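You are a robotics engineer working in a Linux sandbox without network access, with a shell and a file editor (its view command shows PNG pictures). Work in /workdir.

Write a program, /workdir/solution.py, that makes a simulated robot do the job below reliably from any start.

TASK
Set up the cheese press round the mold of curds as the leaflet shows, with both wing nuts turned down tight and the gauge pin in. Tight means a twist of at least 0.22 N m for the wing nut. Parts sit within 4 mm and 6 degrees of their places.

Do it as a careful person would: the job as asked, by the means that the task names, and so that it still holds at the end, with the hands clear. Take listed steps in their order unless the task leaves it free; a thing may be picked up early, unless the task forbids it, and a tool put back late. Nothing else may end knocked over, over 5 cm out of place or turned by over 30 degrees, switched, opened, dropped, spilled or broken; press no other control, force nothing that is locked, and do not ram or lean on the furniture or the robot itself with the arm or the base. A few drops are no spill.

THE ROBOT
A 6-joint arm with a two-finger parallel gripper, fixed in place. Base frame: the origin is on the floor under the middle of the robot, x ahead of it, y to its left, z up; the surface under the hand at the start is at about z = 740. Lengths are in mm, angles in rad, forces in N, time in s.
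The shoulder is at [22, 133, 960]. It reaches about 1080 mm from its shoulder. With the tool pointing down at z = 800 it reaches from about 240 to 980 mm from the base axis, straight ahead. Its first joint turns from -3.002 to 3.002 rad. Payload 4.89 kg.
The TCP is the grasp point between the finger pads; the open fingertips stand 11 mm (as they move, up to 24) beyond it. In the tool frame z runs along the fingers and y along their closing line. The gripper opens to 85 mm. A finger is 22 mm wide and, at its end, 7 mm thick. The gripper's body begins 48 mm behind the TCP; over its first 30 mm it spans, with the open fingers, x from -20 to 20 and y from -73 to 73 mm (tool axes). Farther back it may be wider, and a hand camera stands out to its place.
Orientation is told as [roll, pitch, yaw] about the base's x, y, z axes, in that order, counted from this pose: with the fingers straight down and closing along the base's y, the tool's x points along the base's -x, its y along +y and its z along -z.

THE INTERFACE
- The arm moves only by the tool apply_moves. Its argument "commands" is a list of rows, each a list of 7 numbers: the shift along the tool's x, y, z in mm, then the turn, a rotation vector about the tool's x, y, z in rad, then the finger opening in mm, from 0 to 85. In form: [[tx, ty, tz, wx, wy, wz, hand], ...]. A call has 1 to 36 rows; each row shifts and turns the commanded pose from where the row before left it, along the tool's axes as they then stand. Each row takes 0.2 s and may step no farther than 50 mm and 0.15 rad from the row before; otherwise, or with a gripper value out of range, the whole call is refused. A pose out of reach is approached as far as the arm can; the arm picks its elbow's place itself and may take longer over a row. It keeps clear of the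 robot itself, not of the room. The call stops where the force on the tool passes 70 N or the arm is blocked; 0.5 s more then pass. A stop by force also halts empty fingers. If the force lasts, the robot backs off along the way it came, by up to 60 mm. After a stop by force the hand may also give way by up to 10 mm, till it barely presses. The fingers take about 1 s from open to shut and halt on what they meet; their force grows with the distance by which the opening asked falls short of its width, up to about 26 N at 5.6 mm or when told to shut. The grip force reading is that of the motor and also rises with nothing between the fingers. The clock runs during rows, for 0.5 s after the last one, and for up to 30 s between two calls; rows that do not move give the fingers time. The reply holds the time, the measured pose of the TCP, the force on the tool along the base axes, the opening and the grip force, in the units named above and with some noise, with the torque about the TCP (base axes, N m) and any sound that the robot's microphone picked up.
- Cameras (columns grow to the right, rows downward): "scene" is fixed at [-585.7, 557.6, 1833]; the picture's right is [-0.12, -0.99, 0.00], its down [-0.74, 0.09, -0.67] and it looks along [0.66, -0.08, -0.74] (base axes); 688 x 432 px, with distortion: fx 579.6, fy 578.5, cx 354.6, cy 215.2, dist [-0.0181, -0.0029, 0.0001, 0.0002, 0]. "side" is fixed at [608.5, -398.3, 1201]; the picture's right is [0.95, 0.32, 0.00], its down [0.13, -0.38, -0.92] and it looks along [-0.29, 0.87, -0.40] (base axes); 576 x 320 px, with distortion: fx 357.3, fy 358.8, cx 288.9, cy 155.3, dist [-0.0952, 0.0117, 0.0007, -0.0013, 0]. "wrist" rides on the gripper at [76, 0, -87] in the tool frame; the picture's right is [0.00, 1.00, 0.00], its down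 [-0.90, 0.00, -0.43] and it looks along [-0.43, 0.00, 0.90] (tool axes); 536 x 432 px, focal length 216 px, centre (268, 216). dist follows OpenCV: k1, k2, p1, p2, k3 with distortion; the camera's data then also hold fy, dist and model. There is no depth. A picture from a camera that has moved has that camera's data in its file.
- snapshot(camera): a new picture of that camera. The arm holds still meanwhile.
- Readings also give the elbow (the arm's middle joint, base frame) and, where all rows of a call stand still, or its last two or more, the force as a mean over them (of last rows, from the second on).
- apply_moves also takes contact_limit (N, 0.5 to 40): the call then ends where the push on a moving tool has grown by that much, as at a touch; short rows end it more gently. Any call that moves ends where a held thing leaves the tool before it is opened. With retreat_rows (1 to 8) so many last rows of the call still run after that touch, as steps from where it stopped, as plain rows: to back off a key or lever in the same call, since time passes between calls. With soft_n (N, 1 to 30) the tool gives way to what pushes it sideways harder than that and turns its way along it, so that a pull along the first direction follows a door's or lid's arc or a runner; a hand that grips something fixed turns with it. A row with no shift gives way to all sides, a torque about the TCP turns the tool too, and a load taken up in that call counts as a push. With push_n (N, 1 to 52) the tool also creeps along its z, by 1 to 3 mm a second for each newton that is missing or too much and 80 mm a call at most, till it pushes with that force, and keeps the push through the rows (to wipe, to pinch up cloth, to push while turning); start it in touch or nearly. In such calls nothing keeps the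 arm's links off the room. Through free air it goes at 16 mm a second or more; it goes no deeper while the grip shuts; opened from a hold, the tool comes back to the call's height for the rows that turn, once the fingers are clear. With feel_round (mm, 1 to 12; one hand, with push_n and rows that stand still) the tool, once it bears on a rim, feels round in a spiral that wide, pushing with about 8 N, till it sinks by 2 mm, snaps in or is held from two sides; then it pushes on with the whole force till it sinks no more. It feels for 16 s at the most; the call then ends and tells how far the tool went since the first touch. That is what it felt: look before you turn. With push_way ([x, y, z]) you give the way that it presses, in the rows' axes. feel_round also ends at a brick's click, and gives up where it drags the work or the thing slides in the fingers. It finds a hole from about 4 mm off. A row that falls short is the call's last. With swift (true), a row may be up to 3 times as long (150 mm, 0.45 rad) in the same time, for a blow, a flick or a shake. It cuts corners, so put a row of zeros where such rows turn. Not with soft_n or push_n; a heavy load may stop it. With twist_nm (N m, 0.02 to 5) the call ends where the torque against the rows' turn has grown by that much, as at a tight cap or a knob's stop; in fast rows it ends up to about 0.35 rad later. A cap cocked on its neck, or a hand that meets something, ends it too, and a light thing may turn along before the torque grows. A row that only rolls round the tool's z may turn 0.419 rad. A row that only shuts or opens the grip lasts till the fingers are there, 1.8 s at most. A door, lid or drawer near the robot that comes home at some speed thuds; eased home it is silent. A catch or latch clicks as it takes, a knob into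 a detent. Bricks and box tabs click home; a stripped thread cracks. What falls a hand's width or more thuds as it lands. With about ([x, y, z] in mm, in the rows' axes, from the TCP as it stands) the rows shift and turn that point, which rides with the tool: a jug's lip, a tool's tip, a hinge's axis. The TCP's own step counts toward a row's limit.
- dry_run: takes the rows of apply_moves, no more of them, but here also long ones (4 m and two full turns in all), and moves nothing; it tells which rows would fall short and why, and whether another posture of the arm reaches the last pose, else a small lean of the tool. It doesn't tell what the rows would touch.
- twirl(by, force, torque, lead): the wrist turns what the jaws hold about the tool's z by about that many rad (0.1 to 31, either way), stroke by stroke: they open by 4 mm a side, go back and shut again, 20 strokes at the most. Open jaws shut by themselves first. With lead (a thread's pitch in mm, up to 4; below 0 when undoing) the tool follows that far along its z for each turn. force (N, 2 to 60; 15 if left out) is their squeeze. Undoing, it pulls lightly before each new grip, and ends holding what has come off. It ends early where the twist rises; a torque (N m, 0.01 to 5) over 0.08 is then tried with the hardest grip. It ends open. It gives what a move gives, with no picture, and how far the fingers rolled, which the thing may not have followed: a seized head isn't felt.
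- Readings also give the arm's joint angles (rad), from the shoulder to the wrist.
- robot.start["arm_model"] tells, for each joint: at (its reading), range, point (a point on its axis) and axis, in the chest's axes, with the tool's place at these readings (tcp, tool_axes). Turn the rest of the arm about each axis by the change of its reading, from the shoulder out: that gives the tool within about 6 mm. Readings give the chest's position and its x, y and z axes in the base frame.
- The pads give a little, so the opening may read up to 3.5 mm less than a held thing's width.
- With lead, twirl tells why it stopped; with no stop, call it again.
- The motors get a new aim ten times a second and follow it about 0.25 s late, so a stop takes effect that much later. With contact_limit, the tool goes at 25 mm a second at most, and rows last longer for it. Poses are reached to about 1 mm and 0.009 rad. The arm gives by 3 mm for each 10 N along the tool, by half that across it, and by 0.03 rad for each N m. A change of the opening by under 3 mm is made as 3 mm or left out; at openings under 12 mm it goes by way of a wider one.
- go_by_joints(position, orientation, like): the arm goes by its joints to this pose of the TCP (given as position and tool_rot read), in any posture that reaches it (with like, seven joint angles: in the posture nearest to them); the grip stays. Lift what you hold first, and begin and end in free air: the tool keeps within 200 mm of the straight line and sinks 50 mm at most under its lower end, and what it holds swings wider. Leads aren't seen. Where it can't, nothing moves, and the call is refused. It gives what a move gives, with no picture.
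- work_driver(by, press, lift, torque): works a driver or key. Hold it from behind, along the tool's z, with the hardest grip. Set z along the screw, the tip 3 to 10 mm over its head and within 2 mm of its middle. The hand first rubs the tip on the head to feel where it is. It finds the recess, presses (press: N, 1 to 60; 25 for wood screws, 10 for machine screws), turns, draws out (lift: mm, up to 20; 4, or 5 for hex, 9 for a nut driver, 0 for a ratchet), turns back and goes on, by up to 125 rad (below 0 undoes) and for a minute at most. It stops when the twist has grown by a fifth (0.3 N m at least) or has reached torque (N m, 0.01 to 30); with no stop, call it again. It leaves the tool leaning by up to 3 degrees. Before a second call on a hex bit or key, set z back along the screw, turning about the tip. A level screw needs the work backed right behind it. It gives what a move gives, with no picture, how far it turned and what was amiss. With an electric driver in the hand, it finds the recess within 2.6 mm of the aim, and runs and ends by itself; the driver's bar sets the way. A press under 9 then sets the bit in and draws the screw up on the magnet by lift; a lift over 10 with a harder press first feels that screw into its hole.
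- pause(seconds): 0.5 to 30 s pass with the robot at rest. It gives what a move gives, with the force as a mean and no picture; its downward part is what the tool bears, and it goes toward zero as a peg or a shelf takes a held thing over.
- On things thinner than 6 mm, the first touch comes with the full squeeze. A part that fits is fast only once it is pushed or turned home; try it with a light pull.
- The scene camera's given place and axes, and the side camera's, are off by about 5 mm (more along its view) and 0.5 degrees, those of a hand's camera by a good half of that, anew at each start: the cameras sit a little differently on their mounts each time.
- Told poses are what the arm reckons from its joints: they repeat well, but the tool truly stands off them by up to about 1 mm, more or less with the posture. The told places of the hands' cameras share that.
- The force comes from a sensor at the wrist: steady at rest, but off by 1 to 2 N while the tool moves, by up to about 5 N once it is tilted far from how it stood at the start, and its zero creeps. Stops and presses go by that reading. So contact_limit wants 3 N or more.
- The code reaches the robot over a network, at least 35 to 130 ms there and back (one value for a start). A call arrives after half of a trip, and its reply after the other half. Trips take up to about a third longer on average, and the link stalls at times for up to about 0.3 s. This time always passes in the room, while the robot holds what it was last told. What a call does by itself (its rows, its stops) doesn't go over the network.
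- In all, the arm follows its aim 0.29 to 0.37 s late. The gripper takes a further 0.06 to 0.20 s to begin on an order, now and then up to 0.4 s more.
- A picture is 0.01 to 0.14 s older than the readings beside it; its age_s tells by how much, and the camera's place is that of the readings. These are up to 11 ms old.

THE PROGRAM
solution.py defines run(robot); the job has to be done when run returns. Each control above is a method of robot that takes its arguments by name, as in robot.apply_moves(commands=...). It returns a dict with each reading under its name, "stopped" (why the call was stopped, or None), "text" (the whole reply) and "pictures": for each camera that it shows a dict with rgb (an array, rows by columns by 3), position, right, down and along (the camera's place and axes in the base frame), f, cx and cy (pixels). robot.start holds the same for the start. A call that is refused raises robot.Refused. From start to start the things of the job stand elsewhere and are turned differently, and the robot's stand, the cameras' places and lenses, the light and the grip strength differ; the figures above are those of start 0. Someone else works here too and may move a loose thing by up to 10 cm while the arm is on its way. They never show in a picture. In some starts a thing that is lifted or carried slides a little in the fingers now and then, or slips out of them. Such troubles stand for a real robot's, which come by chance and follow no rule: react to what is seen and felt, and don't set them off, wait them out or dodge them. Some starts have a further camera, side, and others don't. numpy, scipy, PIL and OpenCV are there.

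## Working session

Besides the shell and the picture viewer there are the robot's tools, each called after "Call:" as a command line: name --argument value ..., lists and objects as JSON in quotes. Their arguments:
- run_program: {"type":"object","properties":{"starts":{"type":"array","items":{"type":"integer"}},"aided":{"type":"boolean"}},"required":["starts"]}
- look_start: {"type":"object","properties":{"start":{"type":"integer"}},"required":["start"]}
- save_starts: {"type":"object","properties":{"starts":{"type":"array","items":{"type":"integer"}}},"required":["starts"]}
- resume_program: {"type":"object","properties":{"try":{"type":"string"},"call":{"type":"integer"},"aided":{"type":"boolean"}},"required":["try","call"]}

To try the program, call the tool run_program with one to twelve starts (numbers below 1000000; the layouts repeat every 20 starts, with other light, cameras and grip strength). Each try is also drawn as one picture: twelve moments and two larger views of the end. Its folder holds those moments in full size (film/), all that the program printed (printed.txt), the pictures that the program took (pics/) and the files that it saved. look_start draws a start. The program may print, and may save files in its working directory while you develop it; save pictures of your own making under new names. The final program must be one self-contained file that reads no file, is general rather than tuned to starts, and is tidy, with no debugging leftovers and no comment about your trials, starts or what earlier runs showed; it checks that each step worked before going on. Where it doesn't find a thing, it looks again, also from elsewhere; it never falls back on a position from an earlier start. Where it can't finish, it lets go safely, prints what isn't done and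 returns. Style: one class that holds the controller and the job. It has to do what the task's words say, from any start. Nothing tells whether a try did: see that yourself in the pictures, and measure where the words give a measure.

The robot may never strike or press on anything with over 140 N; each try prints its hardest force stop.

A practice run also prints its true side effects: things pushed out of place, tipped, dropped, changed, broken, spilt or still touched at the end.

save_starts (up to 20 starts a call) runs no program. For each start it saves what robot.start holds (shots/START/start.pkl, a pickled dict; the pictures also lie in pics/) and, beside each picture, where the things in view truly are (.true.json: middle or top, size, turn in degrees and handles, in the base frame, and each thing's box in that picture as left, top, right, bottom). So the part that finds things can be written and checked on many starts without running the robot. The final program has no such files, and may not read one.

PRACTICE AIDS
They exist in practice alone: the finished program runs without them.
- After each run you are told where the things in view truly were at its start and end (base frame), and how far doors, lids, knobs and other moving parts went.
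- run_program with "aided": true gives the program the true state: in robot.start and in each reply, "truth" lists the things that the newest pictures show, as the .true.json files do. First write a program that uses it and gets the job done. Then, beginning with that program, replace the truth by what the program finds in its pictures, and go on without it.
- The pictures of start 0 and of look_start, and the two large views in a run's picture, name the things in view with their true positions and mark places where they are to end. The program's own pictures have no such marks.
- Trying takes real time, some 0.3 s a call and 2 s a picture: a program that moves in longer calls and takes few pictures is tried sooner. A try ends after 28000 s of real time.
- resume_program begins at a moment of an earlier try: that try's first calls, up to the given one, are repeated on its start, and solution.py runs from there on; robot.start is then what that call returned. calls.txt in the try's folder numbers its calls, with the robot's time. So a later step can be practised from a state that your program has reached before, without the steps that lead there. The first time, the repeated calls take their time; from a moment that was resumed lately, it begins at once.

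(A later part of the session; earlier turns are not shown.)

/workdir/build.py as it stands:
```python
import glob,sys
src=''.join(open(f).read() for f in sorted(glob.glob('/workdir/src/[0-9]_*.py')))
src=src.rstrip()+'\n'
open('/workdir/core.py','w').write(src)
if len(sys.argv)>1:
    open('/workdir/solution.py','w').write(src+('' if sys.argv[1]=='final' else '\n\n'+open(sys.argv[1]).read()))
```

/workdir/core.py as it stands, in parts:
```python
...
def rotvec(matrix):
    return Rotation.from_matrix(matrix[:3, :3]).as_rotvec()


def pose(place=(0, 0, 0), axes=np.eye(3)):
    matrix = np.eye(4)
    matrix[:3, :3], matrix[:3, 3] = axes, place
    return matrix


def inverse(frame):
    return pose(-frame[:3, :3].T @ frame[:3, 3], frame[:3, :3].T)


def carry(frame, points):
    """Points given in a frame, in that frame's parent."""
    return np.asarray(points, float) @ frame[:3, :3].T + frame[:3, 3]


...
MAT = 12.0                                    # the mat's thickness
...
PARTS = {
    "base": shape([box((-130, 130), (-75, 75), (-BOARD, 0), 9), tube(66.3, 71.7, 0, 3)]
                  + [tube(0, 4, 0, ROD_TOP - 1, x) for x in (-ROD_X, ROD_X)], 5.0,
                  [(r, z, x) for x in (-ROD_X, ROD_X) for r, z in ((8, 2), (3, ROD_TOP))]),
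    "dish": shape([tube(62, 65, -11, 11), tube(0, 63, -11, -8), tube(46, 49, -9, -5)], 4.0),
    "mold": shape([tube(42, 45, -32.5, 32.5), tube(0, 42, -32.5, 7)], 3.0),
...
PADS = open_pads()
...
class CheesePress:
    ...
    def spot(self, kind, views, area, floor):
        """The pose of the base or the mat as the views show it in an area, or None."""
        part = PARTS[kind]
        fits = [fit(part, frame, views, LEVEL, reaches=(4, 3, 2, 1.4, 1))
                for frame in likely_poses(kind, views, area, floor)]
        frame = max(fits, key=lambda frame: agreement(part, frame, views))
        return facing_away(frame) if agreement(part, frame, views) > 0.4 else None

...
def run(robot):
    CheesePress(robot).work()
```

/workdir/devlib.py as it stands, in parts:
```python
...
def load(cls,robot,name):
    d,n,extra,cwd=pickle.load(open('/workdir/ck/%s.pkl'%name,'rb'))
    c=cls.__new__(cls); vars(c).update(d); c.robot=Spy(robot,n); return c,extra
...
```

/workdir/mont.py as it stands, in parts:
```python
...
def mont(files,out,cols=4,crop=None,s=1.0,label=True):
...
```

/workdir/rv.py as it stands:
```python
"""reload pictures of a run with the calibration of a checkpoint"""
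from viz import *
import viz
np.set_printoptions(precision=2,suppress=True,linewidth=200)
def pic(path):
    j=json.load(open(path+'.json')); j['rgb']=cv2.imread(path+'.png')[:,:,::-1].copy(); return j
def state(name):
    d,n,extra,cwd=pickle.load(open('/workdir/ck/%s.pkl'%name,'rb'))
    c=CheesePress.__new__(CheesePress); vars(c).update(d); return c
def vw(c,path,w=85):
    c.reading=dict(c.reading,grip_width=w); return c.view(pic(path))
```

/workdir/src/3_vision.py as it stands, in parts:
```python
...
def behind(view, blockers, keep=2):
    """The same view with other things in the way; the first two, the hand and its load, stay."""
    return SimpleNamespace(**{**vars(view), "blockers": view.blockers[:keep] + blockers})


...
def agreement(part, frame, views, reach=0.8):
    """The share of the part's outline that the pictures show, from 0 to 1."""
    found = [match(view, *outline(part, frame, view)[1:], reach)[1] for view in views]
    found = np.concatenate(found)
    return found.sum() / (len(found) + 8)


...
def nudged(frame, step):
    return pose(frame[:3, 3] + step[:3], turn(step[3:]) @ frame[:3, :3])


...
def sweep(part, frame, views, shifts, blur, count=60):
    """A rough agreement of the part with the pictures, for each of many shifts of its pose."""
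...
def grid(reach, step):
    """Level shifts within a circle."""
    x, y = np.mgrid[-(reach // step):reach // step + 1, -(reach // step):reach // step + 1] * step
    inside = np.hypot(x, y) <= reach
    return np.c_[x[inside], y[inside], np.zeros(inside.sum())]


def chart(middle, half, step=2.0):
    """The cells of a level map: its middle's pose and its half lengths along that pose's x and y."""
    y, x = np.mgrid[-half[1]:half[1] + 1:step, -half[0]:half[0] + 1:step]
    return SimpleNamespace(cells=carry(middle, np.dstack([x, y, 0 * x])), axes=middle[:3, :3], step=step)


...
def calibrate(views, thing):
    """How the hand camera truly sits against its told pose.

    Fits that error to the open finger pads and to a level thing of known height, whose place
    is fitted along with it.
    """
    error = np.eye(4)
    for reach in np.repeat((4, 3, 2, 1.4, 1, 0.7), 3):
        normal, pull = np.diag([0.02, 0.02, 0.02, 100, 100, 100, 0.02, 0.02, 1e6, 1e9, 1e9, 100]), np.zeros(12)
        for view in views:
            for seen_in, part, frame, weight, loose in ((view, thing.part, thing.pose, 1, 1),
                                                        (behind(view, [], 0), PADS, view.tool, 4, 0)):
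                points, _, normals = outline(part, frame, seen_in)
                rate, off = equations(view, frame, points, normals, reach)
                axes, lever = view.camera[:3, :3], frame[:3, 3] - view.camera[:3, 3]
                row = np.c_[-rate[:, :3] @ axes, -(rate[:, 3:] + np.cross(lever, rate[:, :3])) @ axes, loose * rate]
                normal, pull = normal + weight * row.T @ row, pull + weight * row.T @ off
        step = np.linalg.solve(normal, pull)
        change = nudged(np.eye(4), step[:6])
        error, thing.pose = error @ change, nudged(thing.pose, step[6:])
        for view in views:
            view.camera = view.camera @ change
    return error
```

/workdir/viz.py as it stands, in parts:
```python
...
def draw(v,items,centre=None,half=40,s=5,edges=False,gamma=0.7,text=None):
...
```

Call:
run_program --starts '[29,20,21,27]' --aided true

```text
start 29: the program ran to its end; ended at 186 s after 103 calls; force stops 0; side effects: none; picture: runs/026_start29/film.png
truly, at the start (base frame, mm): cheese press base middle [537.0, 495.0, 853.0], turned -45.0 degrees; whey dish middle [406.0, 690.0, 763.0], turned -45.0 degrees; curd mold middle [265.0, 732.0, 784.0], turned -45.0 degrees; follower disc middle [285.0, 459.0, 765.0], turned -132.0 degrees; pusher block middle [163.0, 603.0, 771.0], turned 32.0 degrees; press bar middle [484.0, 366.0, 760.0], turned 136.0 degrees; top bar middle [802.0, 350.0, 758.0], turned -45.0 degrees; spring seat middle [694.0, 395.0, 756.0], turned -45.0 degrees; press spring middle [594.0, 130.0, 756.0], turned -113.0 degrees; brass collar middle [605.0, 259.0, 756.0], turned 6.0 degrees; spring seat middle [751.0, 308.0, 756.0], turned 129.0 degrees; press spring middle [614.0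, 198.0, 768.0], turned -115.0 degrees; brass collar middle [665.0, 272.0, 756.0], turned 38.0 degrees; gauge pin middle [707.0, 134.0, 792.0], turned -45.0 degrees; wing nut middle [678.0, 172.0, 760.0], turned -48.0 degrees; wing nut middle [682.0, 82.0, 760.0], turned -160.0 degrees
truly, at the end (base frame, mm): cheese press base middle [537.0, 495.0, 853.0], turned -45.0 degrees; whey dish middle [406.0, 690.0, 763.0], turned -45.0 degrees; curd mold middle [265.0, 732.0, 784.0], turned -45.0 degrees; follower disc middle [285.0, 459.0, 765.0], turned -132.0 degrees; pusher block middle [163.0, 603.0, 771.0], turned 32.0 degrees; press bar middle [484.0, 366.0, 760.0], turned 136.0 degrees; top bar middle [802.0, 350.0, 758.0], turned -45.0 degrees; spring seat middle [694.0, 395.0, 756.0], turned -45.0 degrees; press spring middle [594.0, 130.0, 756.0], turned -113.0 degrees; brass collar middle [605.0, 259.0, 756.0], turned 6.0 degrees; spring seat middle [751.0, 308.0, 756.0], turned 129.0 degrees; press spring middle [614.0, 198.0, 768.0], turned -115.0 degrees; brass collar middle [665.0, 272.0, 756.0], turned 38.0 degrees; gauge pin middle [707.0, 134.0, 792.0], turned -45.0 degrees; wing nut middle [677.0, 174.0, 760.0], turned -48.0 degrees; wing nut middle [683.0, 83.0, 761.0], turned -160.0 degrees
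real 510 s, cpu 55 s, setbacks []

start 20: the program ran to its end; ended at 233 s after 117 calls; force stops 0; side effects: none; picture: runs/026_start20/film.png
truly, at the start (base frame, mm): cheese press base middle [361.0, 530.0, 853.0], turned -45.0 degrees; whey dish middle [230.0, 725.0, 763.0], turned -45.0 degrees; curd mold middle [88.0, 767.0, 784.0], turned -45.0 degrees; follower disc middle [102.0, 568.0, 766.0], turned 113.0 degrees; pusher block middle [-17.0, 686.0, 771.0], turned -63.0 degrees; press bar middle [254.0, 463.0, 760.0], turned 130.0 degrees; top bar middle [626.0, 385.0, 758.0], turned -45.0 degrees; spring seat middle [402.0, 254.0, 756.0], turned -137.0 degrees; press spring middle [615.0, 130.0, 756.0], turned 123.0 degrees; brass collar middle [477.0, 257.0, 756.0], turned -87.0 degrees; spring seat middle [496.0, 325.0, 756.0], turned 73.0 degrees; press spring middle [392.0, 183.0, 749.0], turned 135.0 degrees; brass collar middle [617.0, 275.0, 756.0], turned -102.0 degrees; gauge pin middle [530.0, 170.0, 792.0], turned -45.0 degrees; wing nut middle [504.0, 99.0, 750.0], turned 66.0 degrees; wing nut middle [519.0, 371.0, 760.0], turned 90.0 degrees
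truly, at the end (base frame, mm): cheese press base middle [361.0, 530.0, 853.0], turned -45.0 degrees; whey dish middle [230.0, 725.0, 763.0], turned -45.0 degrees; curd mold middle [88.0, 767.0, 784.0], turned -45.0 degrees; follower disc middle [102.0, 568.0, 766.0], turned 113.0 degrees; pusher block middle [-17.0, 686.0, 771.0], turned -63.0 degrees; press bar middle [254.0, 463.0, 760.0], turned 130.0 degrees; top bar middle [626.0, 385.0, 758.0], turned -45.0 degrees; spring seat middle [402.0, 254.0, 756.0], turned -137.0 degrees; press spring middle [615.0, 130.0, 756.0], turned 123.0 degrees; brass collar middle [477.0, 257.0, 756.0], turned -87.0 degrees; spring seat middle [496.0, 325.0, 756.0], turned 73.0 degrees; press spring middle [392.0, 183.0, 749.0], turned 135.0 degrees; brass collar middle [617.0, 275.0, 756.0], turned -102.0 degrees; gauge pin middle [530.0, 170.0, 792.0], turned -45.0 degrees; wing nut middle [504.0, 99.0, 750.0], turned 66.0 degrees; wing nut middle [519.0, 373.0, 761.0], turned 90.0 degrees
real 640 s, cpu 75 s, setbacks []

start 21: the program ran to its end; ended at 211 s after 117 calls; force stops 0; side effects: none; picture: runs/026_start21/film.png
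truly, at the start (base frame, mm): cheese press base middle [396.0, 566.0, 853.0], turned -45.0 degrees; whey dish middle [265.0, 760.0, 763.0], turned -45.0 degrees; curd mold middle [124.0, 803.0, 784.0], turned -45.0 degrees; follower disc middle [87.0, 580.0, 764.0], turned 153.0 degrees; pusher block middle [6.0, 785.0, 768.0], turned 117.0 degrees; press bar middle [337.0, 422.0, 760.0], turned -34.0 degrees; top bar middle [661.0, 421.0, 758.0], turned -45.0 degrees; spring seat middle [675.0, 244.0, 753.0], turned 40.0 degrees; press spring middle [454.0, 301.0, 768.0], turned 149.0 degrees; brass collar middle [637.0, 282.0, 756.0], turned 128.0 degrees; spring seat middle [598.0, 416.0, 756.0], turned 120.0 degrees; press spring middle [554.0, 158.0, 768.0], turned 135.0 degrees; brass collar middle [706.0, 304.0, 756.0], turned -94.0 degrees; gauge pin middle [566.0, 205.0, 792.0], turned -45.0 degrees; wing nut middle [445.0, 197.0, 749.0], turned -175.0 degrees; wing nut middle [648.0, 198.0, 749.0], turned -89.0 degrees
truly, at the end (base frame, mm): cheese press base middle [396.0, 566.0, 853.0], turned -45.0 degrees; whey dish middle [265.0, 760.0, 763.0], turned -45.0 degrees; curd mold middle [124.0, 803.0, 784.0], turned -45.0 degrees; follower disc middle [87.0, 580.0, 764.0], turned 153.0 degrees; pusher block middle [6.0, 785.0, 768.0], turned 117.0 degrees; press bar middle [337.0, 422.0, 760.0], turned -34.0 degrees; top bar middle [661.0, 421.0, 758.0], turned -45.0 degrees; spring seat middle [675.0, 244.0, 753.0], turned 40.0 degrees; press spring middle [454.0, 301.0, 768.0], turned 149.0 degrees; brass collar middle [637.0, 282.0, 756.0], turned 128.0 degrees; spring seat middle [598.0, 416.0, 756.0], turned 120.0 degrees; press spring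 middle [554.0, 158.0, 768.0], turned 135.0 degrees; brass collar middle [706.0, 304.0, 756.0], turned -94.0 degrees; gauge pin middle [566.0, 205.0, 792.0], turned -45.0 degrees; wing nut middle [445.0, 197.0, 749.0], turned -175.0 degrees; wing nut middle [648.0, 198.0, 749.0], turned -89.0 degrees
real 578 s, cpu 64 s, setbacks []

start 27: the program ran to its end; ended at 231 s after 117 calls; force stops 0; side effects: none; picture: runs/026_start27/film.png
truly, at the start (base frame, mm): cheese press base middle [467.0, 495.0, 853.0], turned -45.0 degrees; whey dish middle [336.0, 689.0, 763.0], turned -45.0 degrees; curd mold middle [194.0, 732.0, 784.0], turned -45.0 degrees; follower disc middle [198.0, 571.0, 766.0], turned -72.0 degrees; pusher block middle [88.0, 656.0, 771.0], turned -33.0 degrees; press bar middle [361.0, 389.0, 760.0], turned -45.0 degrees; top bar middle [732.0, 350.0, 758.0], turned -45.0 degrees; spring seat middle [653.0, 360.0, 756.0], turned -77.0 degrees; press spring middle [678.0, 122.0, 768.0], turned -108.0 degrees; brass collar middle [833.0, 241.0, 744.0], turned 38.0 degrees; spring seat middle [659.0, 35.0, 744.0], turned -53.0 degrees; press spring middle [735.0, 214.0, 768.0], turned -176.0 degrees; brass collar middle [694.0, 293.0, 756.0], turned 143.0 degrees; gauge pin middle [636.0, 134.0, 792.0], turned -45.0 degrees; wing nut middle [516.0, 157.0, 750.0], turned 47.0 degrees; wing nut middle [730.0, 147.0, 749.0], turned 72.0 degrees
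truly, at the end (base frame, mm): cheese press base middle [467.0, 495.0, 853.0], turned -45.0 degrees; whey dish middle [336.0, 689.0, 763.0], turned -45.0 degrees; curd mold middle [194.0, 732.0, 784.0], turned -45.0 degrees; follower disc middle [198.0, 571.0, 766.0], turned -72.0 degrees; pusher block middle [88.0, 656.0, 771.0], turned -33.0 degrees; press bar middle [361.0, 389.0, 760.0], turned -45.0 degrees; top bar middle [732.0, 350.0, 758.0], turned -45.0 degrees; spring seat middle [653.0, 360.0, 756.0], turned -77.0 degrees; press spring middle [678.0, 122.0, 768.0], turned -108.0 degrees; brass collar middle [833.0, 241.0, 744.0], turned 38.0 degrees; spring seat middle [659.0, 35.0, 744.0], turned -53.0 degrees; press spring middle [735.0, 214.0, 768.0], turned -176.0 degrees; brass collar middle [694.0, 293.0, 756.0], turned 143.0 degrees; gauge pin middle [636.0, 134.0, 792.0], turned -45.0 degrees; wing nut middle [516.0, 157.0, 750.0], turned 47.0 degrees; wing nut middle [730.0, 147.0, 749.0], turned 72.0 degrees
real 642 s, cpu 75 s, setbacks []
```

```bash
cd /workdir; for s in 29 20 21 27; do echo == $s; grep -v '^  #' runs/026_start$s/log.txt | sed 's/) (/)\n      (/g' | cut -c1-150 | grep -v -e '(dish err' -e '(mold err' ; done
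```

```text
== 29
#13 calibrate_camera 739.32 [536.96 495.78 777.32] [ 1.57  2.27 -2.25] (0.79 0.84 0.78 0.77)
#27 scan [661.9  270.51 757.31] (seat spring nut)
#31 scan [595.62 133.24 745.32] ()
#31 survey [ -0.27 -35.45 -26.01] ()
      (follower err[ 0.3  0.7 -0.6] T16)
      (press bar err[-0.1  0.2 -0.7] T0)
      (top bar err[-0.2  0.9 -0.7] T0)
      (pusher err[ 0.1  0.3 -0.7] T0)
      (pin err[ 0.4  1.2 31.4] T0)
      (collar err[-1.   0.5 -1.1] T0)
      (spring err[-0.8  0.7 -0.7] T0)
      (collar err[-0.1  0.5 -0.7] T0)
      (seat err[-0.6  1.2 -0.7] T0)
      (spring err[-0.5  0.8 -0.7] T0)
      (nut err[-0.5  0.1 -0.5] T90)
      (nut err[-0.   0.1 -1. ] T90)
      (seat err[-215.3 -222.2   -3.8] T0))
#31 advance dish 81.00 248.83 38.55
#37 find follower 0.68 191.80 [285.26 459.22 764.  ] axis 0.96 err[ 0.3  0.2 -1. ] T16
#43 find pusher 0.70 111.88 [162.9  603.05 770.31] axis 1.00 err[-0.1  0.1 -0.7] T0
#49 find seat 0.76 80.21 [750.68 308.83 755.31] axis 1.00 err[-0.3  0.8 -0.7] T0
#55 scan [535.66  85.83 752.18] (seat)
#61 find seat 0.75 76.69 [750.71 309.01 755.31] axis 1.00 err[-0.3  1.  -0.7] T0
#67 find collar 0.81 81.45 [664.32 272.34 755.31] axis 1.00 err[-0.7  0.3 -0.7] T0
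#73 find collar 0.81 80.80 [604.92 259.41 755.31] axis 1.00 err[-0.1  0.4 -0.7] T0
#79 find spring 0.63 84.86 [613.52 198.6  767.31] axis 1.00 err[-0.5  0.6 -0.7] T0
#85 find spring 0.65 93.38 [593.79 130.92 755.32] axis 1.00 err[-0.2  0.9 -0.7] T0
#91 find nut 0.60 72.75 [676.75 174.54 759.31] axis -0.02 err[-0.3  0.5 -0.7] T90
#97 find nut 0.59 71.36 [682.7   83.44 759.73] axis 0.03 err[-0.3  0.4 -1.3] T90
#103 find pin 0.70 83.67 [706.97 135.37 823.95] axis 1.00 err[-0.   1.4 31.9] T0
clock 185.3
== 20
#13 calibrate_camera 740.32 [360.64 531.15 778.32] [-0.65  1.35 -5.19] (0.78 0.82 0.79 0.76)
#27 scan [618.42 272.72 758.31] (seat spring collar nut)
#31 scan [475.61 254.17 758.31] (spring nut)
#35 scan [689.15 253.   746.32] (spring nut)
#39 scan [499.81 108.54 746.32] (spring)
#43 scan [107.2  884.5  746.32] (spring)
#47 scan [ -2.99 774.06 746.32] (spring)
#51 scan [625.66 127.06 746.32] ()
#51 survey [ -0.75 -35.02 -26.  ] ()
      (follower err[0.6 0.2 0.8] T0)
      (press bar err[-0.2  0.6  0.3] T0)
      (top bar err[-0.5  1.3  0.3] T0)
      (pusher err[0.2 0.  0.3] T0)
      (pin err[ 1.4  0.1 31.5] T0)
      (collar err[ 0.1  0.2 -0.1] T0)
      (nut err[-0.3  0.3 -0.3] T90)
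      (seat err[-0.5 -0.4  0.3] T0)
      (collar err[-0.2  0.6  0.3] T0)
      (seat err[0.6 0.1 0.3] T0)
      (spring err[1.4 2.  1.9] T90)
      (nut err[-0.3  0.1 -0.9] T82)
      (spring err[0.2 0.4 0.3] T0))
#51 advance dish 139.10 395.73 66.09
#57 find follower 0.69 184.60 [102.64 568.01 766.81] axis 1.00 err[0.6 0.  0.8] T0
#63 find pusher 0.69 110.54 [-17.05 686.17 771.31] axis 1.00 err[-0.   0.2  0.3] T0
#69 find seat 0.75 81.24 [495.85 324.92 756.31] axis 1.00 err[-0.1 -0.1  0.3] T0
#75 find seat 0.76 81.55 [402.61 254.43 756.31] axis 1.00 err[0.6 0.4 0.3] T0
#81 find collar 0.82 83.22 [617.44 275.25 756.31] axis 1.00 err[0.4 0.2 0.3] T0
#87 find collar 0.79 78.67 [476.68 257.63 756.31] axis 1.00 err[-0.3  0.6  0.3] T0
#93 find spring 0.54 64.71 [391.41 182.8  749.08] axis 0.04 err[-0.6 -0.2  0.1] T90
#99 find spring 0.65 90.71 [615.14 130.44 756.32] axis 1.00 err[0.1 0.4 0.3] T0
#105 find nut 0.60 71.27 [519.06 373.27 760.79] axis 0.02 err[ 0.1  0.3 -0.2] T90
#111 find nut 0.59 70.36 [503.59  99.12 750.97] axis 0.11 err[-0.4  0.1  1. ] T82
#117 find pin 0.70 84.41 [530.44 169.91 825.27] axis 1.00 err[ 0.4 -0.1 33.3] T0
clock 233.4
== 21
#13 calibrate_camera 740.72 [395.19 565.56 778.72] [ 0.29 -1.78  3.73] (0.80 0.83 0.79 0.74)
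#27 scan [636.74 276.97 758.71] (seat spring nut)
#31 scan [457.14 298.23 758.71] (seat spring)
#35 scan [598.59 411.33 758.71] (spring)
#39 scan [560.35 149.71 758.71] ()
#39 survey [ -0.94 -35.4  -26.01] ()
      (follower err[-0.2 -0.7 -0.2] T14)
      (press bar err[-0.7  0.   0.7] T0)
      (top bar err[-1.6 -0.6  0.7] T0)
      (pusher err[-0.9 -0.  -0.9] T24)
      (pin err[-1.1  0.2 32.4] T0)
      (collar err[-1.1 -0.1  0.7] T0)
      (collar err[-0.7  0.1  0.7] T0)
      (nut err[-0.2 -0.4 -1. ] T89)
      (spring err[-1.   0.2  0.7] T0)
      (nut err[-0.9 -0.4 -0.1] T90)
      (seat err[-253.2  -70.6    9. ] T0)
      (seat err[-0.7 -0.4  1.6] T0)
      (spring err[-0.8 -0.7  0.7] T0))
#39 advance dish 94.00 287.01 42.65
#45 find follower 0.69 188.77 [ 87.19 579.02 763.72] axis 0.97 err[ 0.2 -1.  -0.3] T14
#51 find pusher 0.68 126.10 [  5.37 784.42 767.82] axis 0.92 err[-0.6 -0.6 -0.2] T24
#57 scan [344.77 345.35 765.03] ()
#63 find seat 0.73 75.30 [597.6  415.61 756.71] axis 1.00 err[-0.4 -0.4  0.7] T0
#69 scan [314.09 235.01 753.54] (seat)
#75 find seat 0.75 79.86 [597.61 415.79 756.71] axis 1.00 err[-0.4 -0.2  0.7] T0
#81 find collar 0.78 76.82 [704.89 304.25 756.71] axis 1.00 err[-1.1  0.3  0.7] T0
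#87 find collar 0.81 82.01 [636.39 282.2  756.71] axis 1.00 err[-0.6  0.2  0.7] T0
#93 find spring 0.64 91.71 [453.6  301.21 768.71] axis 1.00 err[-0.4  0.2  0.7] T0
#99 find spring 0.62 86.60 [553.36 157.8  768.71] axis 1.00 err[-0.6 -0.2  0.7] T0
#105 find nut 0.58 69.23 [647.73 197.92 748.98] axis -0.02 err[-0.3 -0.1 -0. ] T89
#111 find nut 0.63 79.49 [444.17 196.66 748.93] axis 0.01 err[-0.8 -0.3 -0.1] T90
#117 find pin 0.71 87.62 [565.13 205.22 825.13] axis 1.00 err[-0.9  0.2 33.1] T0
clock 210.4
== 27
#13 calibrate_camera 740.72 [466.37 493.95 778.72] [-0.28  1.16 -4.28] (0.71 0.75 0.55 0.58)
#27 scan [694.01 295.41 758.72] (seat spring collar nut)
#31 scan [661.13  36.65 746.72] (nut)
#35 scan [102.06 738.87 746.72] (nut)
#39 scan [509.98 162.72 746.72] ()
#39 survey [  0.8  -35.13 -26.  ] ()
      (follower err[-0.5 -1.2  1.2] T0)
      (press bar err[-1.6 -1.5  0.7] T0)
      (top bar err[-1.9 -2.5  5.2] T0)
      (pusher err[-1.9 -0.1 -2.5] T0)
      (pin err[-1.6 -1.2 35.9] T0)
      (collar err[-2.9 -0.6  0.7] T0)
      (spring err[-2.6 -2.   0.7] T0)
      (seat err[-2.9 -0.9  0.7] T0)
      (seat err[-2.9 -0.9  3.8] T0)
      (spring err[-2.8 -0.4  5.5] T0)
      (collar err[ -69.3 -370.7   -4.9] T0)
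      (nut err[-2.1 -1.   2.5] T89)
      (nut err[-101.3  110.    -0.1] T89))
#39 advance dish 109.10 329.02 54.01
#45 find follower 0.62 153.41 [195.44 569.82 767.22] axis 1.00 err[-2.6 -1.2  1.2] T0
#51 find pusher 0.70 111.25 [ 85.12 654.85 771.72] axis 1.00 err[-2.9 -1.2  0.7] T0
#57 find seat 0.65 62.26 [650.1  358.85 756.72] axis 1.00 err[-2.9 -1.2  0.7] T0
#63 find seat 0.66 65.11 [656.73  34.82 744.72] axis 1.00 err[-2.3 -0.2  0.7] T0
#69 find collar 0.70 65.54 [690.84 292.32 756.72] axis 1.00 err[-3.2 -0.7  0.7] T0
#75 scan [624.68 -77.68 751.13] (collar)
#81 find collar 0.71 66.20 [691.   292.4  756.72] axis 1.00 err[-3.  -0.6  0.7] T0
#87 find spring 0.58 76.46 [732.25 212.69 768.72] axis 1.00 err[-2.7 -1.3  0.7] T0
#93 find spring 0.53 63.56 [674.86 120.92 768.72] axis 1.00 err[-3.1 -1.1  0.7] T0
#99 find nut 0.56 61.54 [513.24 156.07 753.21] axis 0.01 err[-2.8 -0.9  3.2] T89
#105 scan [414.68 267.   749.86] (nut)
#111 find nut 0.53 54.73 [512.97 156.26 753.69] axis 0.02 err[-3.  -0.7  3.7] T89
#117 find pin 0.71 84.59 [633.35 133.06 827.36] axis 1.00 err[-2.7 -0.9 35.4] T0
clock 230.9
```

```bash
cd /workdir && for s in 29 20 21 27; do cat runs/026_start$s/pics/005_wrist.json | tr -d '\n ' | cut -c1-400; echo; done; ls ck | grep 026; ls runs/026_start27/pics | grep png | tr '\n' ' '; grep '^  #' runs/026_start27/log.txt | head -14 | cut -c1-200
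```

```text
{"position":[537.8,391.2,1145.4],"right":[-0.7518,-0.6594,0.001],"down":[-0.5954,0.6794,0.4289],"along":[-0.2835,0.3218,-0.9033],"f":215.9,"cx":268.0,"cy":216.0,"age_s":0.029}

{"position":[373.5,425.4,1144.9],"right":[-0.7601,-0.6499,0.0019],"down":[-0.5868,0.6874,0.4278],"along":[-0.2793,0.324,-0.9039],"f":215.9,"cx":268.0,"cy":216.0,"age_s":0.043}

{"position":[395.1,463.3,1144.7],"right":[-0.7519,-0.6592,0.0079],"down":[-0.5926,0.681,0.4302],"along":[-0.289,0.3188,-0.9027],"f":215.9,"cx":268.0,"cy":216.0,"age_s":0.042}

{"position":[465.9,387.5,1144.5],"right":[-0.7597,-0.6502,0.0003],"down":[-0.5861,0.6849,0.4331],"along":[-0.2818,0.3288,-0.9014],"f":215.9,"cx":268.0,"cy":216.0,"age_s":0.022}

026_20_51.pkl
026_21_39.pkl
026_27_39.pkl
026_29_31.pkl
000_scene.png 000_side.png 000_wrist.png 002_scene.png 005_wrist.png 008_wrist.png 010_wrist.png 013_wrist.png 020_wrist.png 022_wrist.png 024_wrist.png 027_wrist.png 029_wrist.png 032_wrist.png 034_wrist.png 037_wrist.png 039_wrist.png 042_wrist.png 044_wrist.png 047_wrist.png 049_wrist.png 052_wrist.png 054_wrist.png 056_wrist.png 058_wrist.png 061_wrist.png 063_wrist.png 066_wrist.png 068_wrist.png 070_wrist.png 073_wrist.png 075_wrist.png 077_wrist.png 080_wrist.png 082_wrist.png 084_wrist.png 087_wrist.png 089_wrist.png 091_wrist.png 094_wrist.png 096_wrist.png 098_wrist.png 100_wrist.png 103_wrist.png 105_wrist.png 107_wrist.png 109_wrist.png 111_wrist.png 113_wrist.png 116_wrist.png 118_wrist.png 120_wrist.png 122_wrist.png 125_wrist.png 127_wrist.png 129_wrist.png 132_wrist.png 134_wrist.png 136_wrist.png 138_wrist.png   #1 R3 apply n=1  t=1 p=[ 527.   189.5 1090. ] r=[0. 0. 0.] F=[ 0.1 -0.2 -0.4] M=[ 0.02  0.03 -0.01] w=85.2 g=0 j6=0.12  
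  #2 R5 snap scene
  #3 R28 apply n=18  t=9 p=[ 416.   446.2 1059.6] r=[ -0.1  -0.2 130.6] F=[ 0.  -0.2  0.2] M=[ 0.03 -0.01  0.  ] w=85.2 g=0 j6=-1.62  
  #4 R30 snap wrist
  #5 R43 apply n=23  t=14 p=[ 415.9  446.  1059.8] r=[ -0.1  -0.1 -41.4] F=[0.3 0.2 0. ] M=[-0.02  0.04  0.  ] w=85.2 g=0 j6=1.38  
  #6 R45 snap wrist
  #7 R53 apply n=13  t=18 p=[ 415.5  445.8 1059.2] r=[  0.  -22.8  44.9] F=[-0.5  0.6 -0.3] M=[-0.06 -0.06 -0.04] w=85.2 g=0 j6=-0.14  
  #8 R54 snap wrist
  #9 R58 apply n=7  t=20 p=[ 416.3  445.3 1060.4] r=[-0.1 20.  44.4] F=[ 0.5 -0.1 -0.3] M=[0.   0.06 0.  ] w=85.2 g=0 j6=-0.10  
  #10 R60 snap wrist
  #11 R71 apply n=9  t=24 p=[461.3 494.4 828. ] r=[ 0.   0.  44.9] F=[-0.1  0.   0.6] M=[ 0.   -0.01  0.02] w=20.4 g=0 j6=-0.11  
  #12 R91 apply n=36 {'contact_limit': 4.0} t=30 p=[460.8 494.8 803.4] r=[ 0.   0.  44.9] F=[0.1 0.4 0.9] M=[-0.03 -0.01  0.01] w=20.4 g=0 j6=-0.11 stopped in row 29: the force on the tool changed by 
  #13 R95 apply n=1  t=31 p=[460.8 494.9 843.2] r=[ 0.   0.  44.9] F=[ 0.1  0.6 -0.2] M=[-0.09  0.01 -0.01] w=20.4 g=0 j6=-0.10  
  #14 R117 apply n=17  t=39 p=[162.7 649.3 987.5] r=[ 0.   0.1 44.9] F=[0.  0.2 0.4] M=[-0.05  0.    0.02] w=85.2 g=0 j6=0.42  
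```

```bash
cd /workdir && cat >> rv.py <<'E'
def runload(run):
    """controller after the survey, all wrist pictures in snapshot order, and the looks"""
    tag=run.replace('start','')
    ck=sorted(glob.glob('/workdir/ck/%s_*.pkl'%tag),key=lambda f:int(f[:-4].split('_')[-1]))[0]
    c=state(os.path.basename(ck)[:-4])
    for t in c.things+[c.mat]: t.part=PARTS[t.kind]
    files=sorted(f[:-5] for f in glob.glob('/workdir/runs/%s/pics/*.json'%run) if not os.path.basename(f).startswith('000') and not f.endswith('.true.json'))
    files.sort(key=lambda f:int(os.path.basename(f).split('_')[0]))
    looks=pickle.load(open('/workdir/runs/%s/looks.pkl'%run,'rb'))
    return c,files,looks
import os
E
cat > o2.py <<'E'
from rv import *
c,files,looks=runload('026_start27')
views=[vw(c,f) for f in files[1:5]]
ims=[]
for v in views:
    ims.append(draw(v,[(c.base.part,c.base.pose)],half=110,s=3.2))
    print(agreement(PADS,v.tool,[behind(v,[],0)]))
v=behind(views[0],[],0)
ims.append(draw(v,[(PADS,v.tool)],centre=carry(v.tool,(0,45,-5)),half=55,s=6.4))
ims.append(draw(v,[(PADS,v.tool)],centre=carry(v.tool,(0,-45,-5)),half=55,s=6.4))
mont(ims,'pics/m.png',3)
print(c.mount,c.mount_error)
E
python3 o2.py
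```

```text
0.41231658847763913
0.44906461217296784
0.4795732591375673
0.4458049222440121
[[ -0.    -0.9   -0.43  76.36]
 [  1.    -0.     0.    -0.4 ]
 [ -0.    -0.43   0.9  -85.14]
 [  0.     0.     0.     1.  ]] [[ 1.    0.   -0.01 -0.28]
 [-0.    1.    0.01  1.16]
 [ 0.01 -0.01  1.   -4.28]
 [ 0.    0.    0.    1.  ]]
```

View /workdir/pics/m.png

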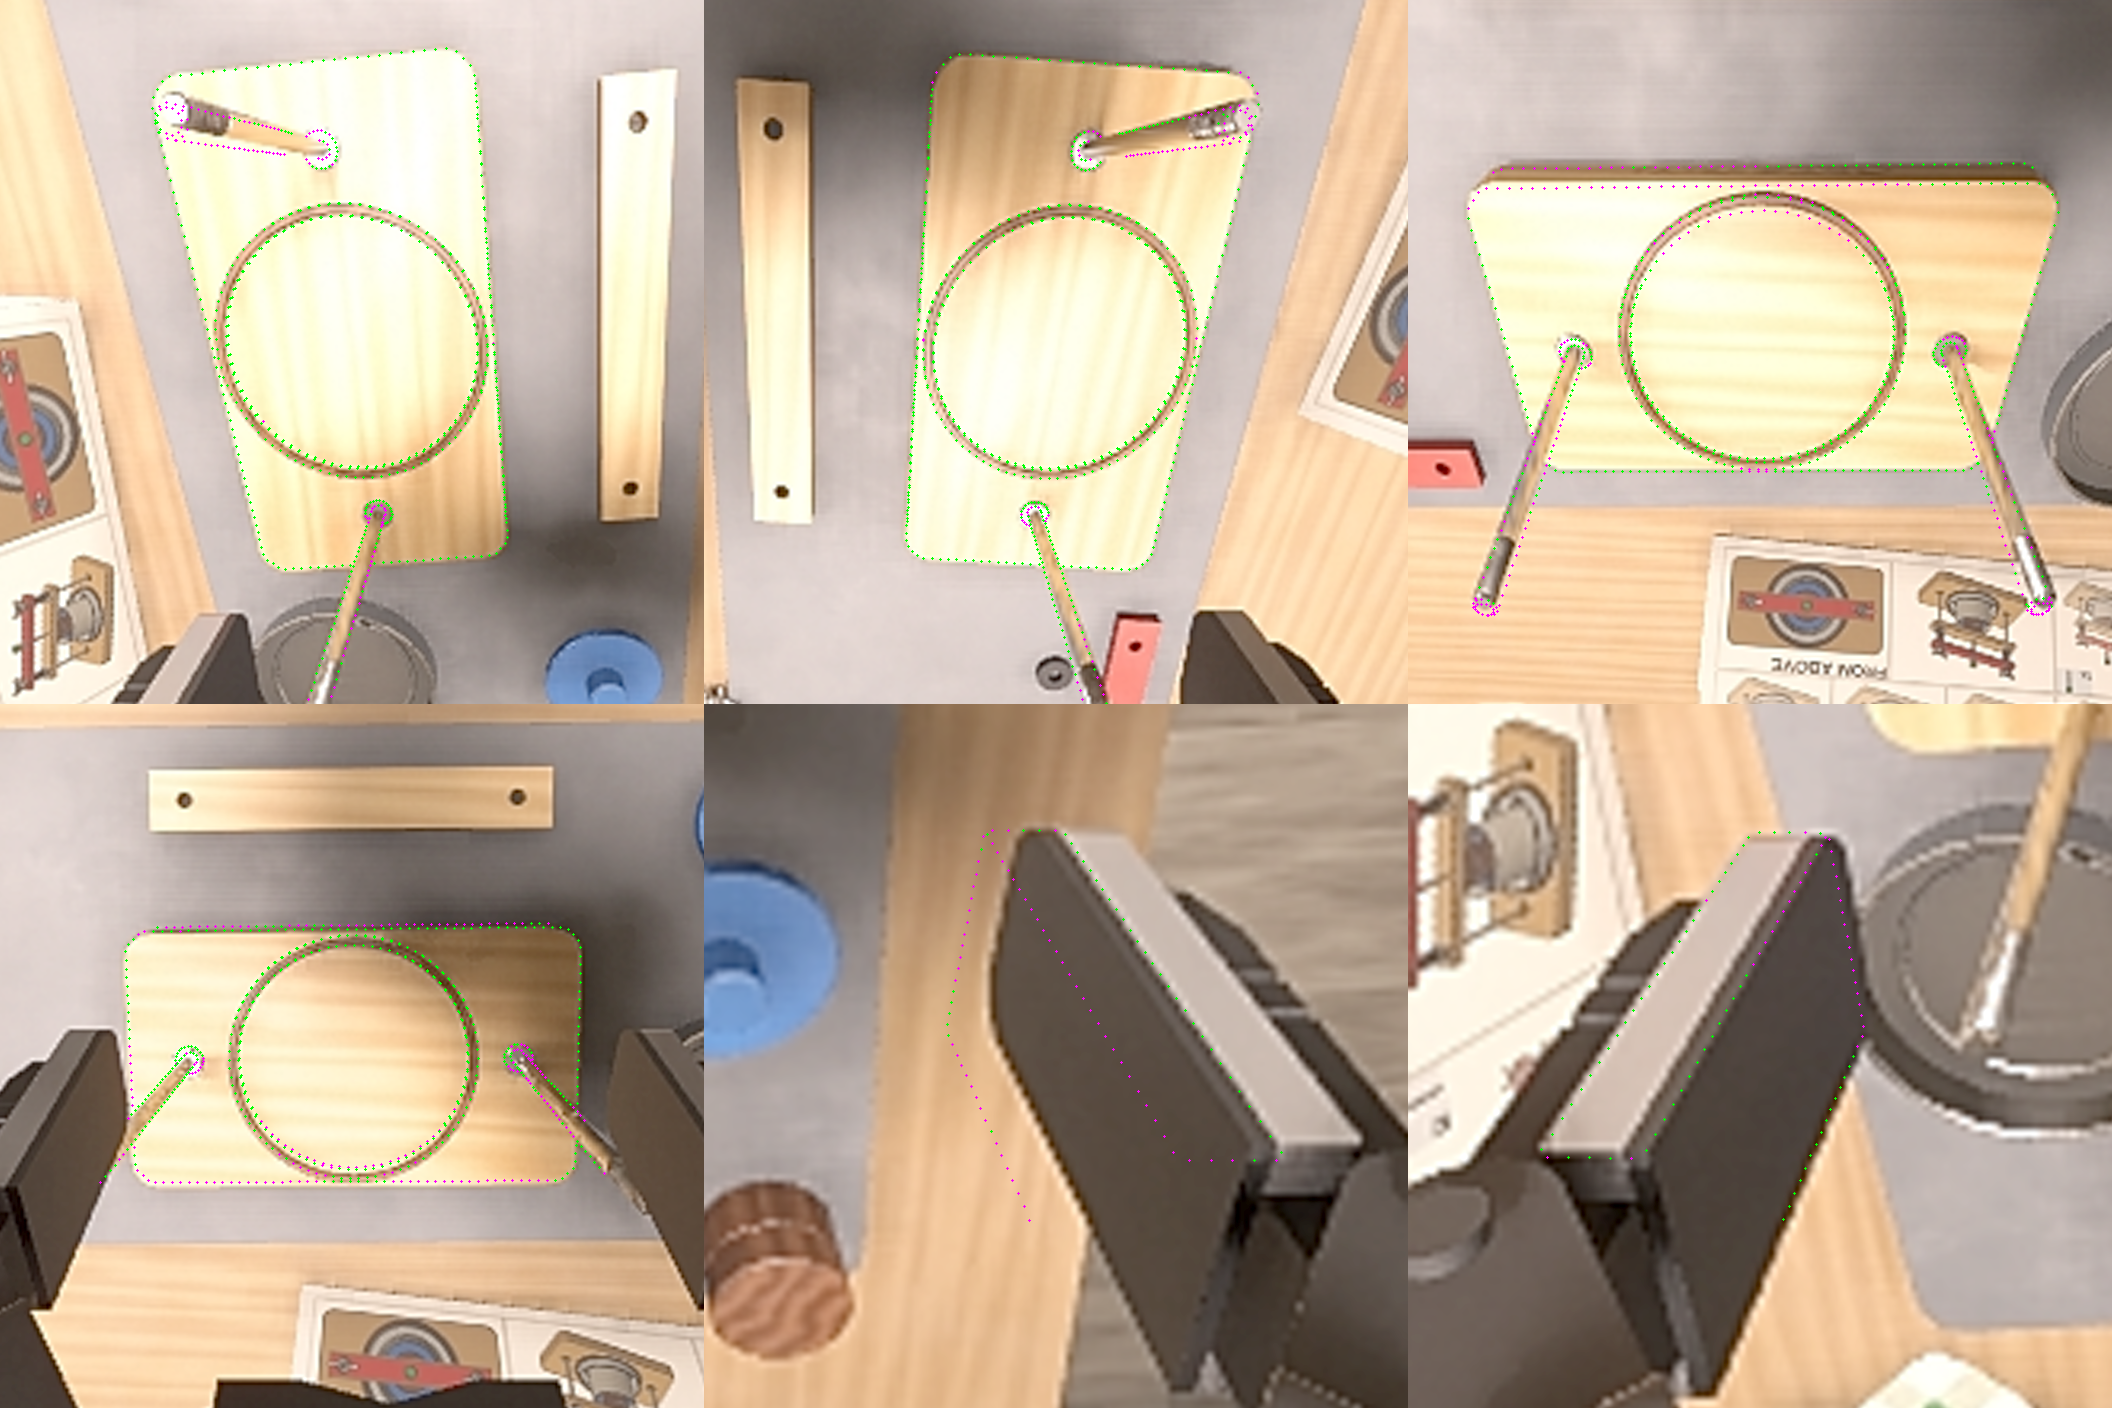

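```bash
cd /workdir && python3 - <<'E'
p='src/3_vision.py'; s=open(p).read()
old=s[s.index("    error = np.eye(4)\n    for reach in np.repeat"):]
new='''    shifts = np.vstack([grid(12, 1.0) + z * Z for z in np.arange(-21, 22, 1.5)])
    scores = sum(sweep(PADS, view.tool, [behind(view, [], 0)], -shifts @ view.camera[:3, :3].T, 1.3) for view in views)
    error = pose(shifts[scores.argmax()])
    for view in views:
        view.camera = view.camera @ error
'''+old[old.index("    for reach in np.repeat"):]
s=s.replace(old,new)
open(p,'w').write(s)
E
python3 build.py; cat > o3.py <<'E'
from rv import *
import time
rng=np.random.default_rng(0)
for run in ['026_start27','026_start20','026_start21','026_start29']:
    c,files,looks=runload(run); good=c.mount_error.copy(); base=c.base.pose.copy()
    for k in range(5):
        c.mount_error=np.eye(4) if k==0 else good@nudged(np.eye(4),np.r_[rng.normal(0,(4,4,7)),rng.normal(0,0.008,3)])
        e0=c.mount_error
        views=[vw(c,f) for f in files[1:5]]
        t=time.time()
        fr=c.spot('base',views,chart(base,(280,240),3.0),c.table+MAT)
        if fr is None: print('no base',(inverse(good)@e0)[:3,3]); continue
        c.base.pose=fr; t1=time.time()
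        e=e0@calibrate(views,c.base)
        if k==0: good=e
        print(run,(inverse(good)@e0)[:3,3],'->',e[:3,3],np.degrees(rotvec(e)),c.base.pose[:3,3],np.array([agreement(c.base.part,c.base.pose,[v]) for v in views]),'%.2f'%agreement(PADS,views[0].tool,[behind(views[0],[],0)]),'%.1f %.1f'%(t1-t,time.time()-t1))
E
python3 o3.py
```

```text
026_start27 [ 3.24 -4.26  0.8 ] -> [-3.24  4.26 -0.8 ] [ 0.07 -0.19  0.03] [466.23 493.63 778.71] [0.78 0.79 0.74 0.73] 0.58 0.9 0.5
026_start27 [ 0.5  -0.53  4.48] -> [-3.24  4.26 -0.8 ] [ 0.07 -0.19  0.03] [466.23 493.63 778.71] [0.78 0.79 0.74 0.73] 0.58 0.9 0.5
no base [ 5.22  3.79 -4.93]
no base [-9.3  -0.88 -8.72]
026_start27 [ 1.65  4.17 -0.9 ] -> [-3.24  4.26 -0.8 ] [ 0.07 -0.19  0.03] [466.23 493.63 778.72] [0.78 0.79 0.74 0.73] 0.58 0.9 0.5
026_start20 [ 0.64 -1.37  5.19] -> [-0.65  1.35 -5.19] [-0.19  0.04  0.16] [360.64 531.15 778.31] [0.79 0.82 0.79 0.76] 0.57 0.9 0.5
026_start20 [ 3.61  0.38 -5.2 ] -> [-0.65  1.35 -5.19] [-0.19  0.04  0.16] [360.64 531.15 778.32] [0.79 0.82 0.79 0.76] 0.57 0.9 0.5
026_start20 [-4.04 -0.84 -1.11] -> [-0.65  1.35 -5.19] [-0.19  0.04  0.16] [360.64 531.15 778.32] [0.79 0.82 0.79 0.76] 0.57 0.9 0.5
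no base [-2.62 -0.52  5.49]
no base [5.38 3.13 1.85]
026_start21 [-0.3   1.79 -3.73] -> [ 0.29 -1.78  3.73] [-0.14 -0.01 -0.08] [395.19 565.56 778.72] [0.8  0.83 0.79 0.74] 0.56 0.9 0.6
026_start21 [7.21 5.26 2.5 ] -> [ 0.29 -1.79  3.73] [-0.15 -0.01 -0.08] [395.19 565.56 778.72] [0.8  0.83 0.79 0.74] 0.56 0.9 0.5
026_start21 [-5.15  1.58  3.01] -> [ 0.29 -1.79  3.73] [-0.14 -0.01 -0.08] [395.19 565.56 778.71] [0.8  0.83 0.79 0.74] 0.56 0.9 0.5
026_start21 [-1.75 -4.68 12.18] -> [ 0.29 -1.78  3.73] [-0.14 -0.01 -0.08] [395.19 565.56 778.72] [0.8  0.83 0.79 0.74] 0.56 0.9 0.5
no base [6.33 5.28 4.43]
026_start29 [-1.57 -2.28  2.24] -> [ 1.57  2.27 -2.25] [-0.17 -0.02 -0.04] [536.96 495.78 777.31] [0.79 0.84 0.78 0.77] 0.56 0.9 0.5
no base [ 4.02 -2.47 12.75]
no base [0.2  8.01 1.32]
026_start29 [-5.11  2.52  4.07] -> [ 1.57  2.27 -2.25] [-0.17 -0.02 -0.04] [536.96 495.78 777.32] [0.79 0.84 0.78 0.77] 0.56 0.9 0.5
no base [-1.15  6.3  -3.03]
```

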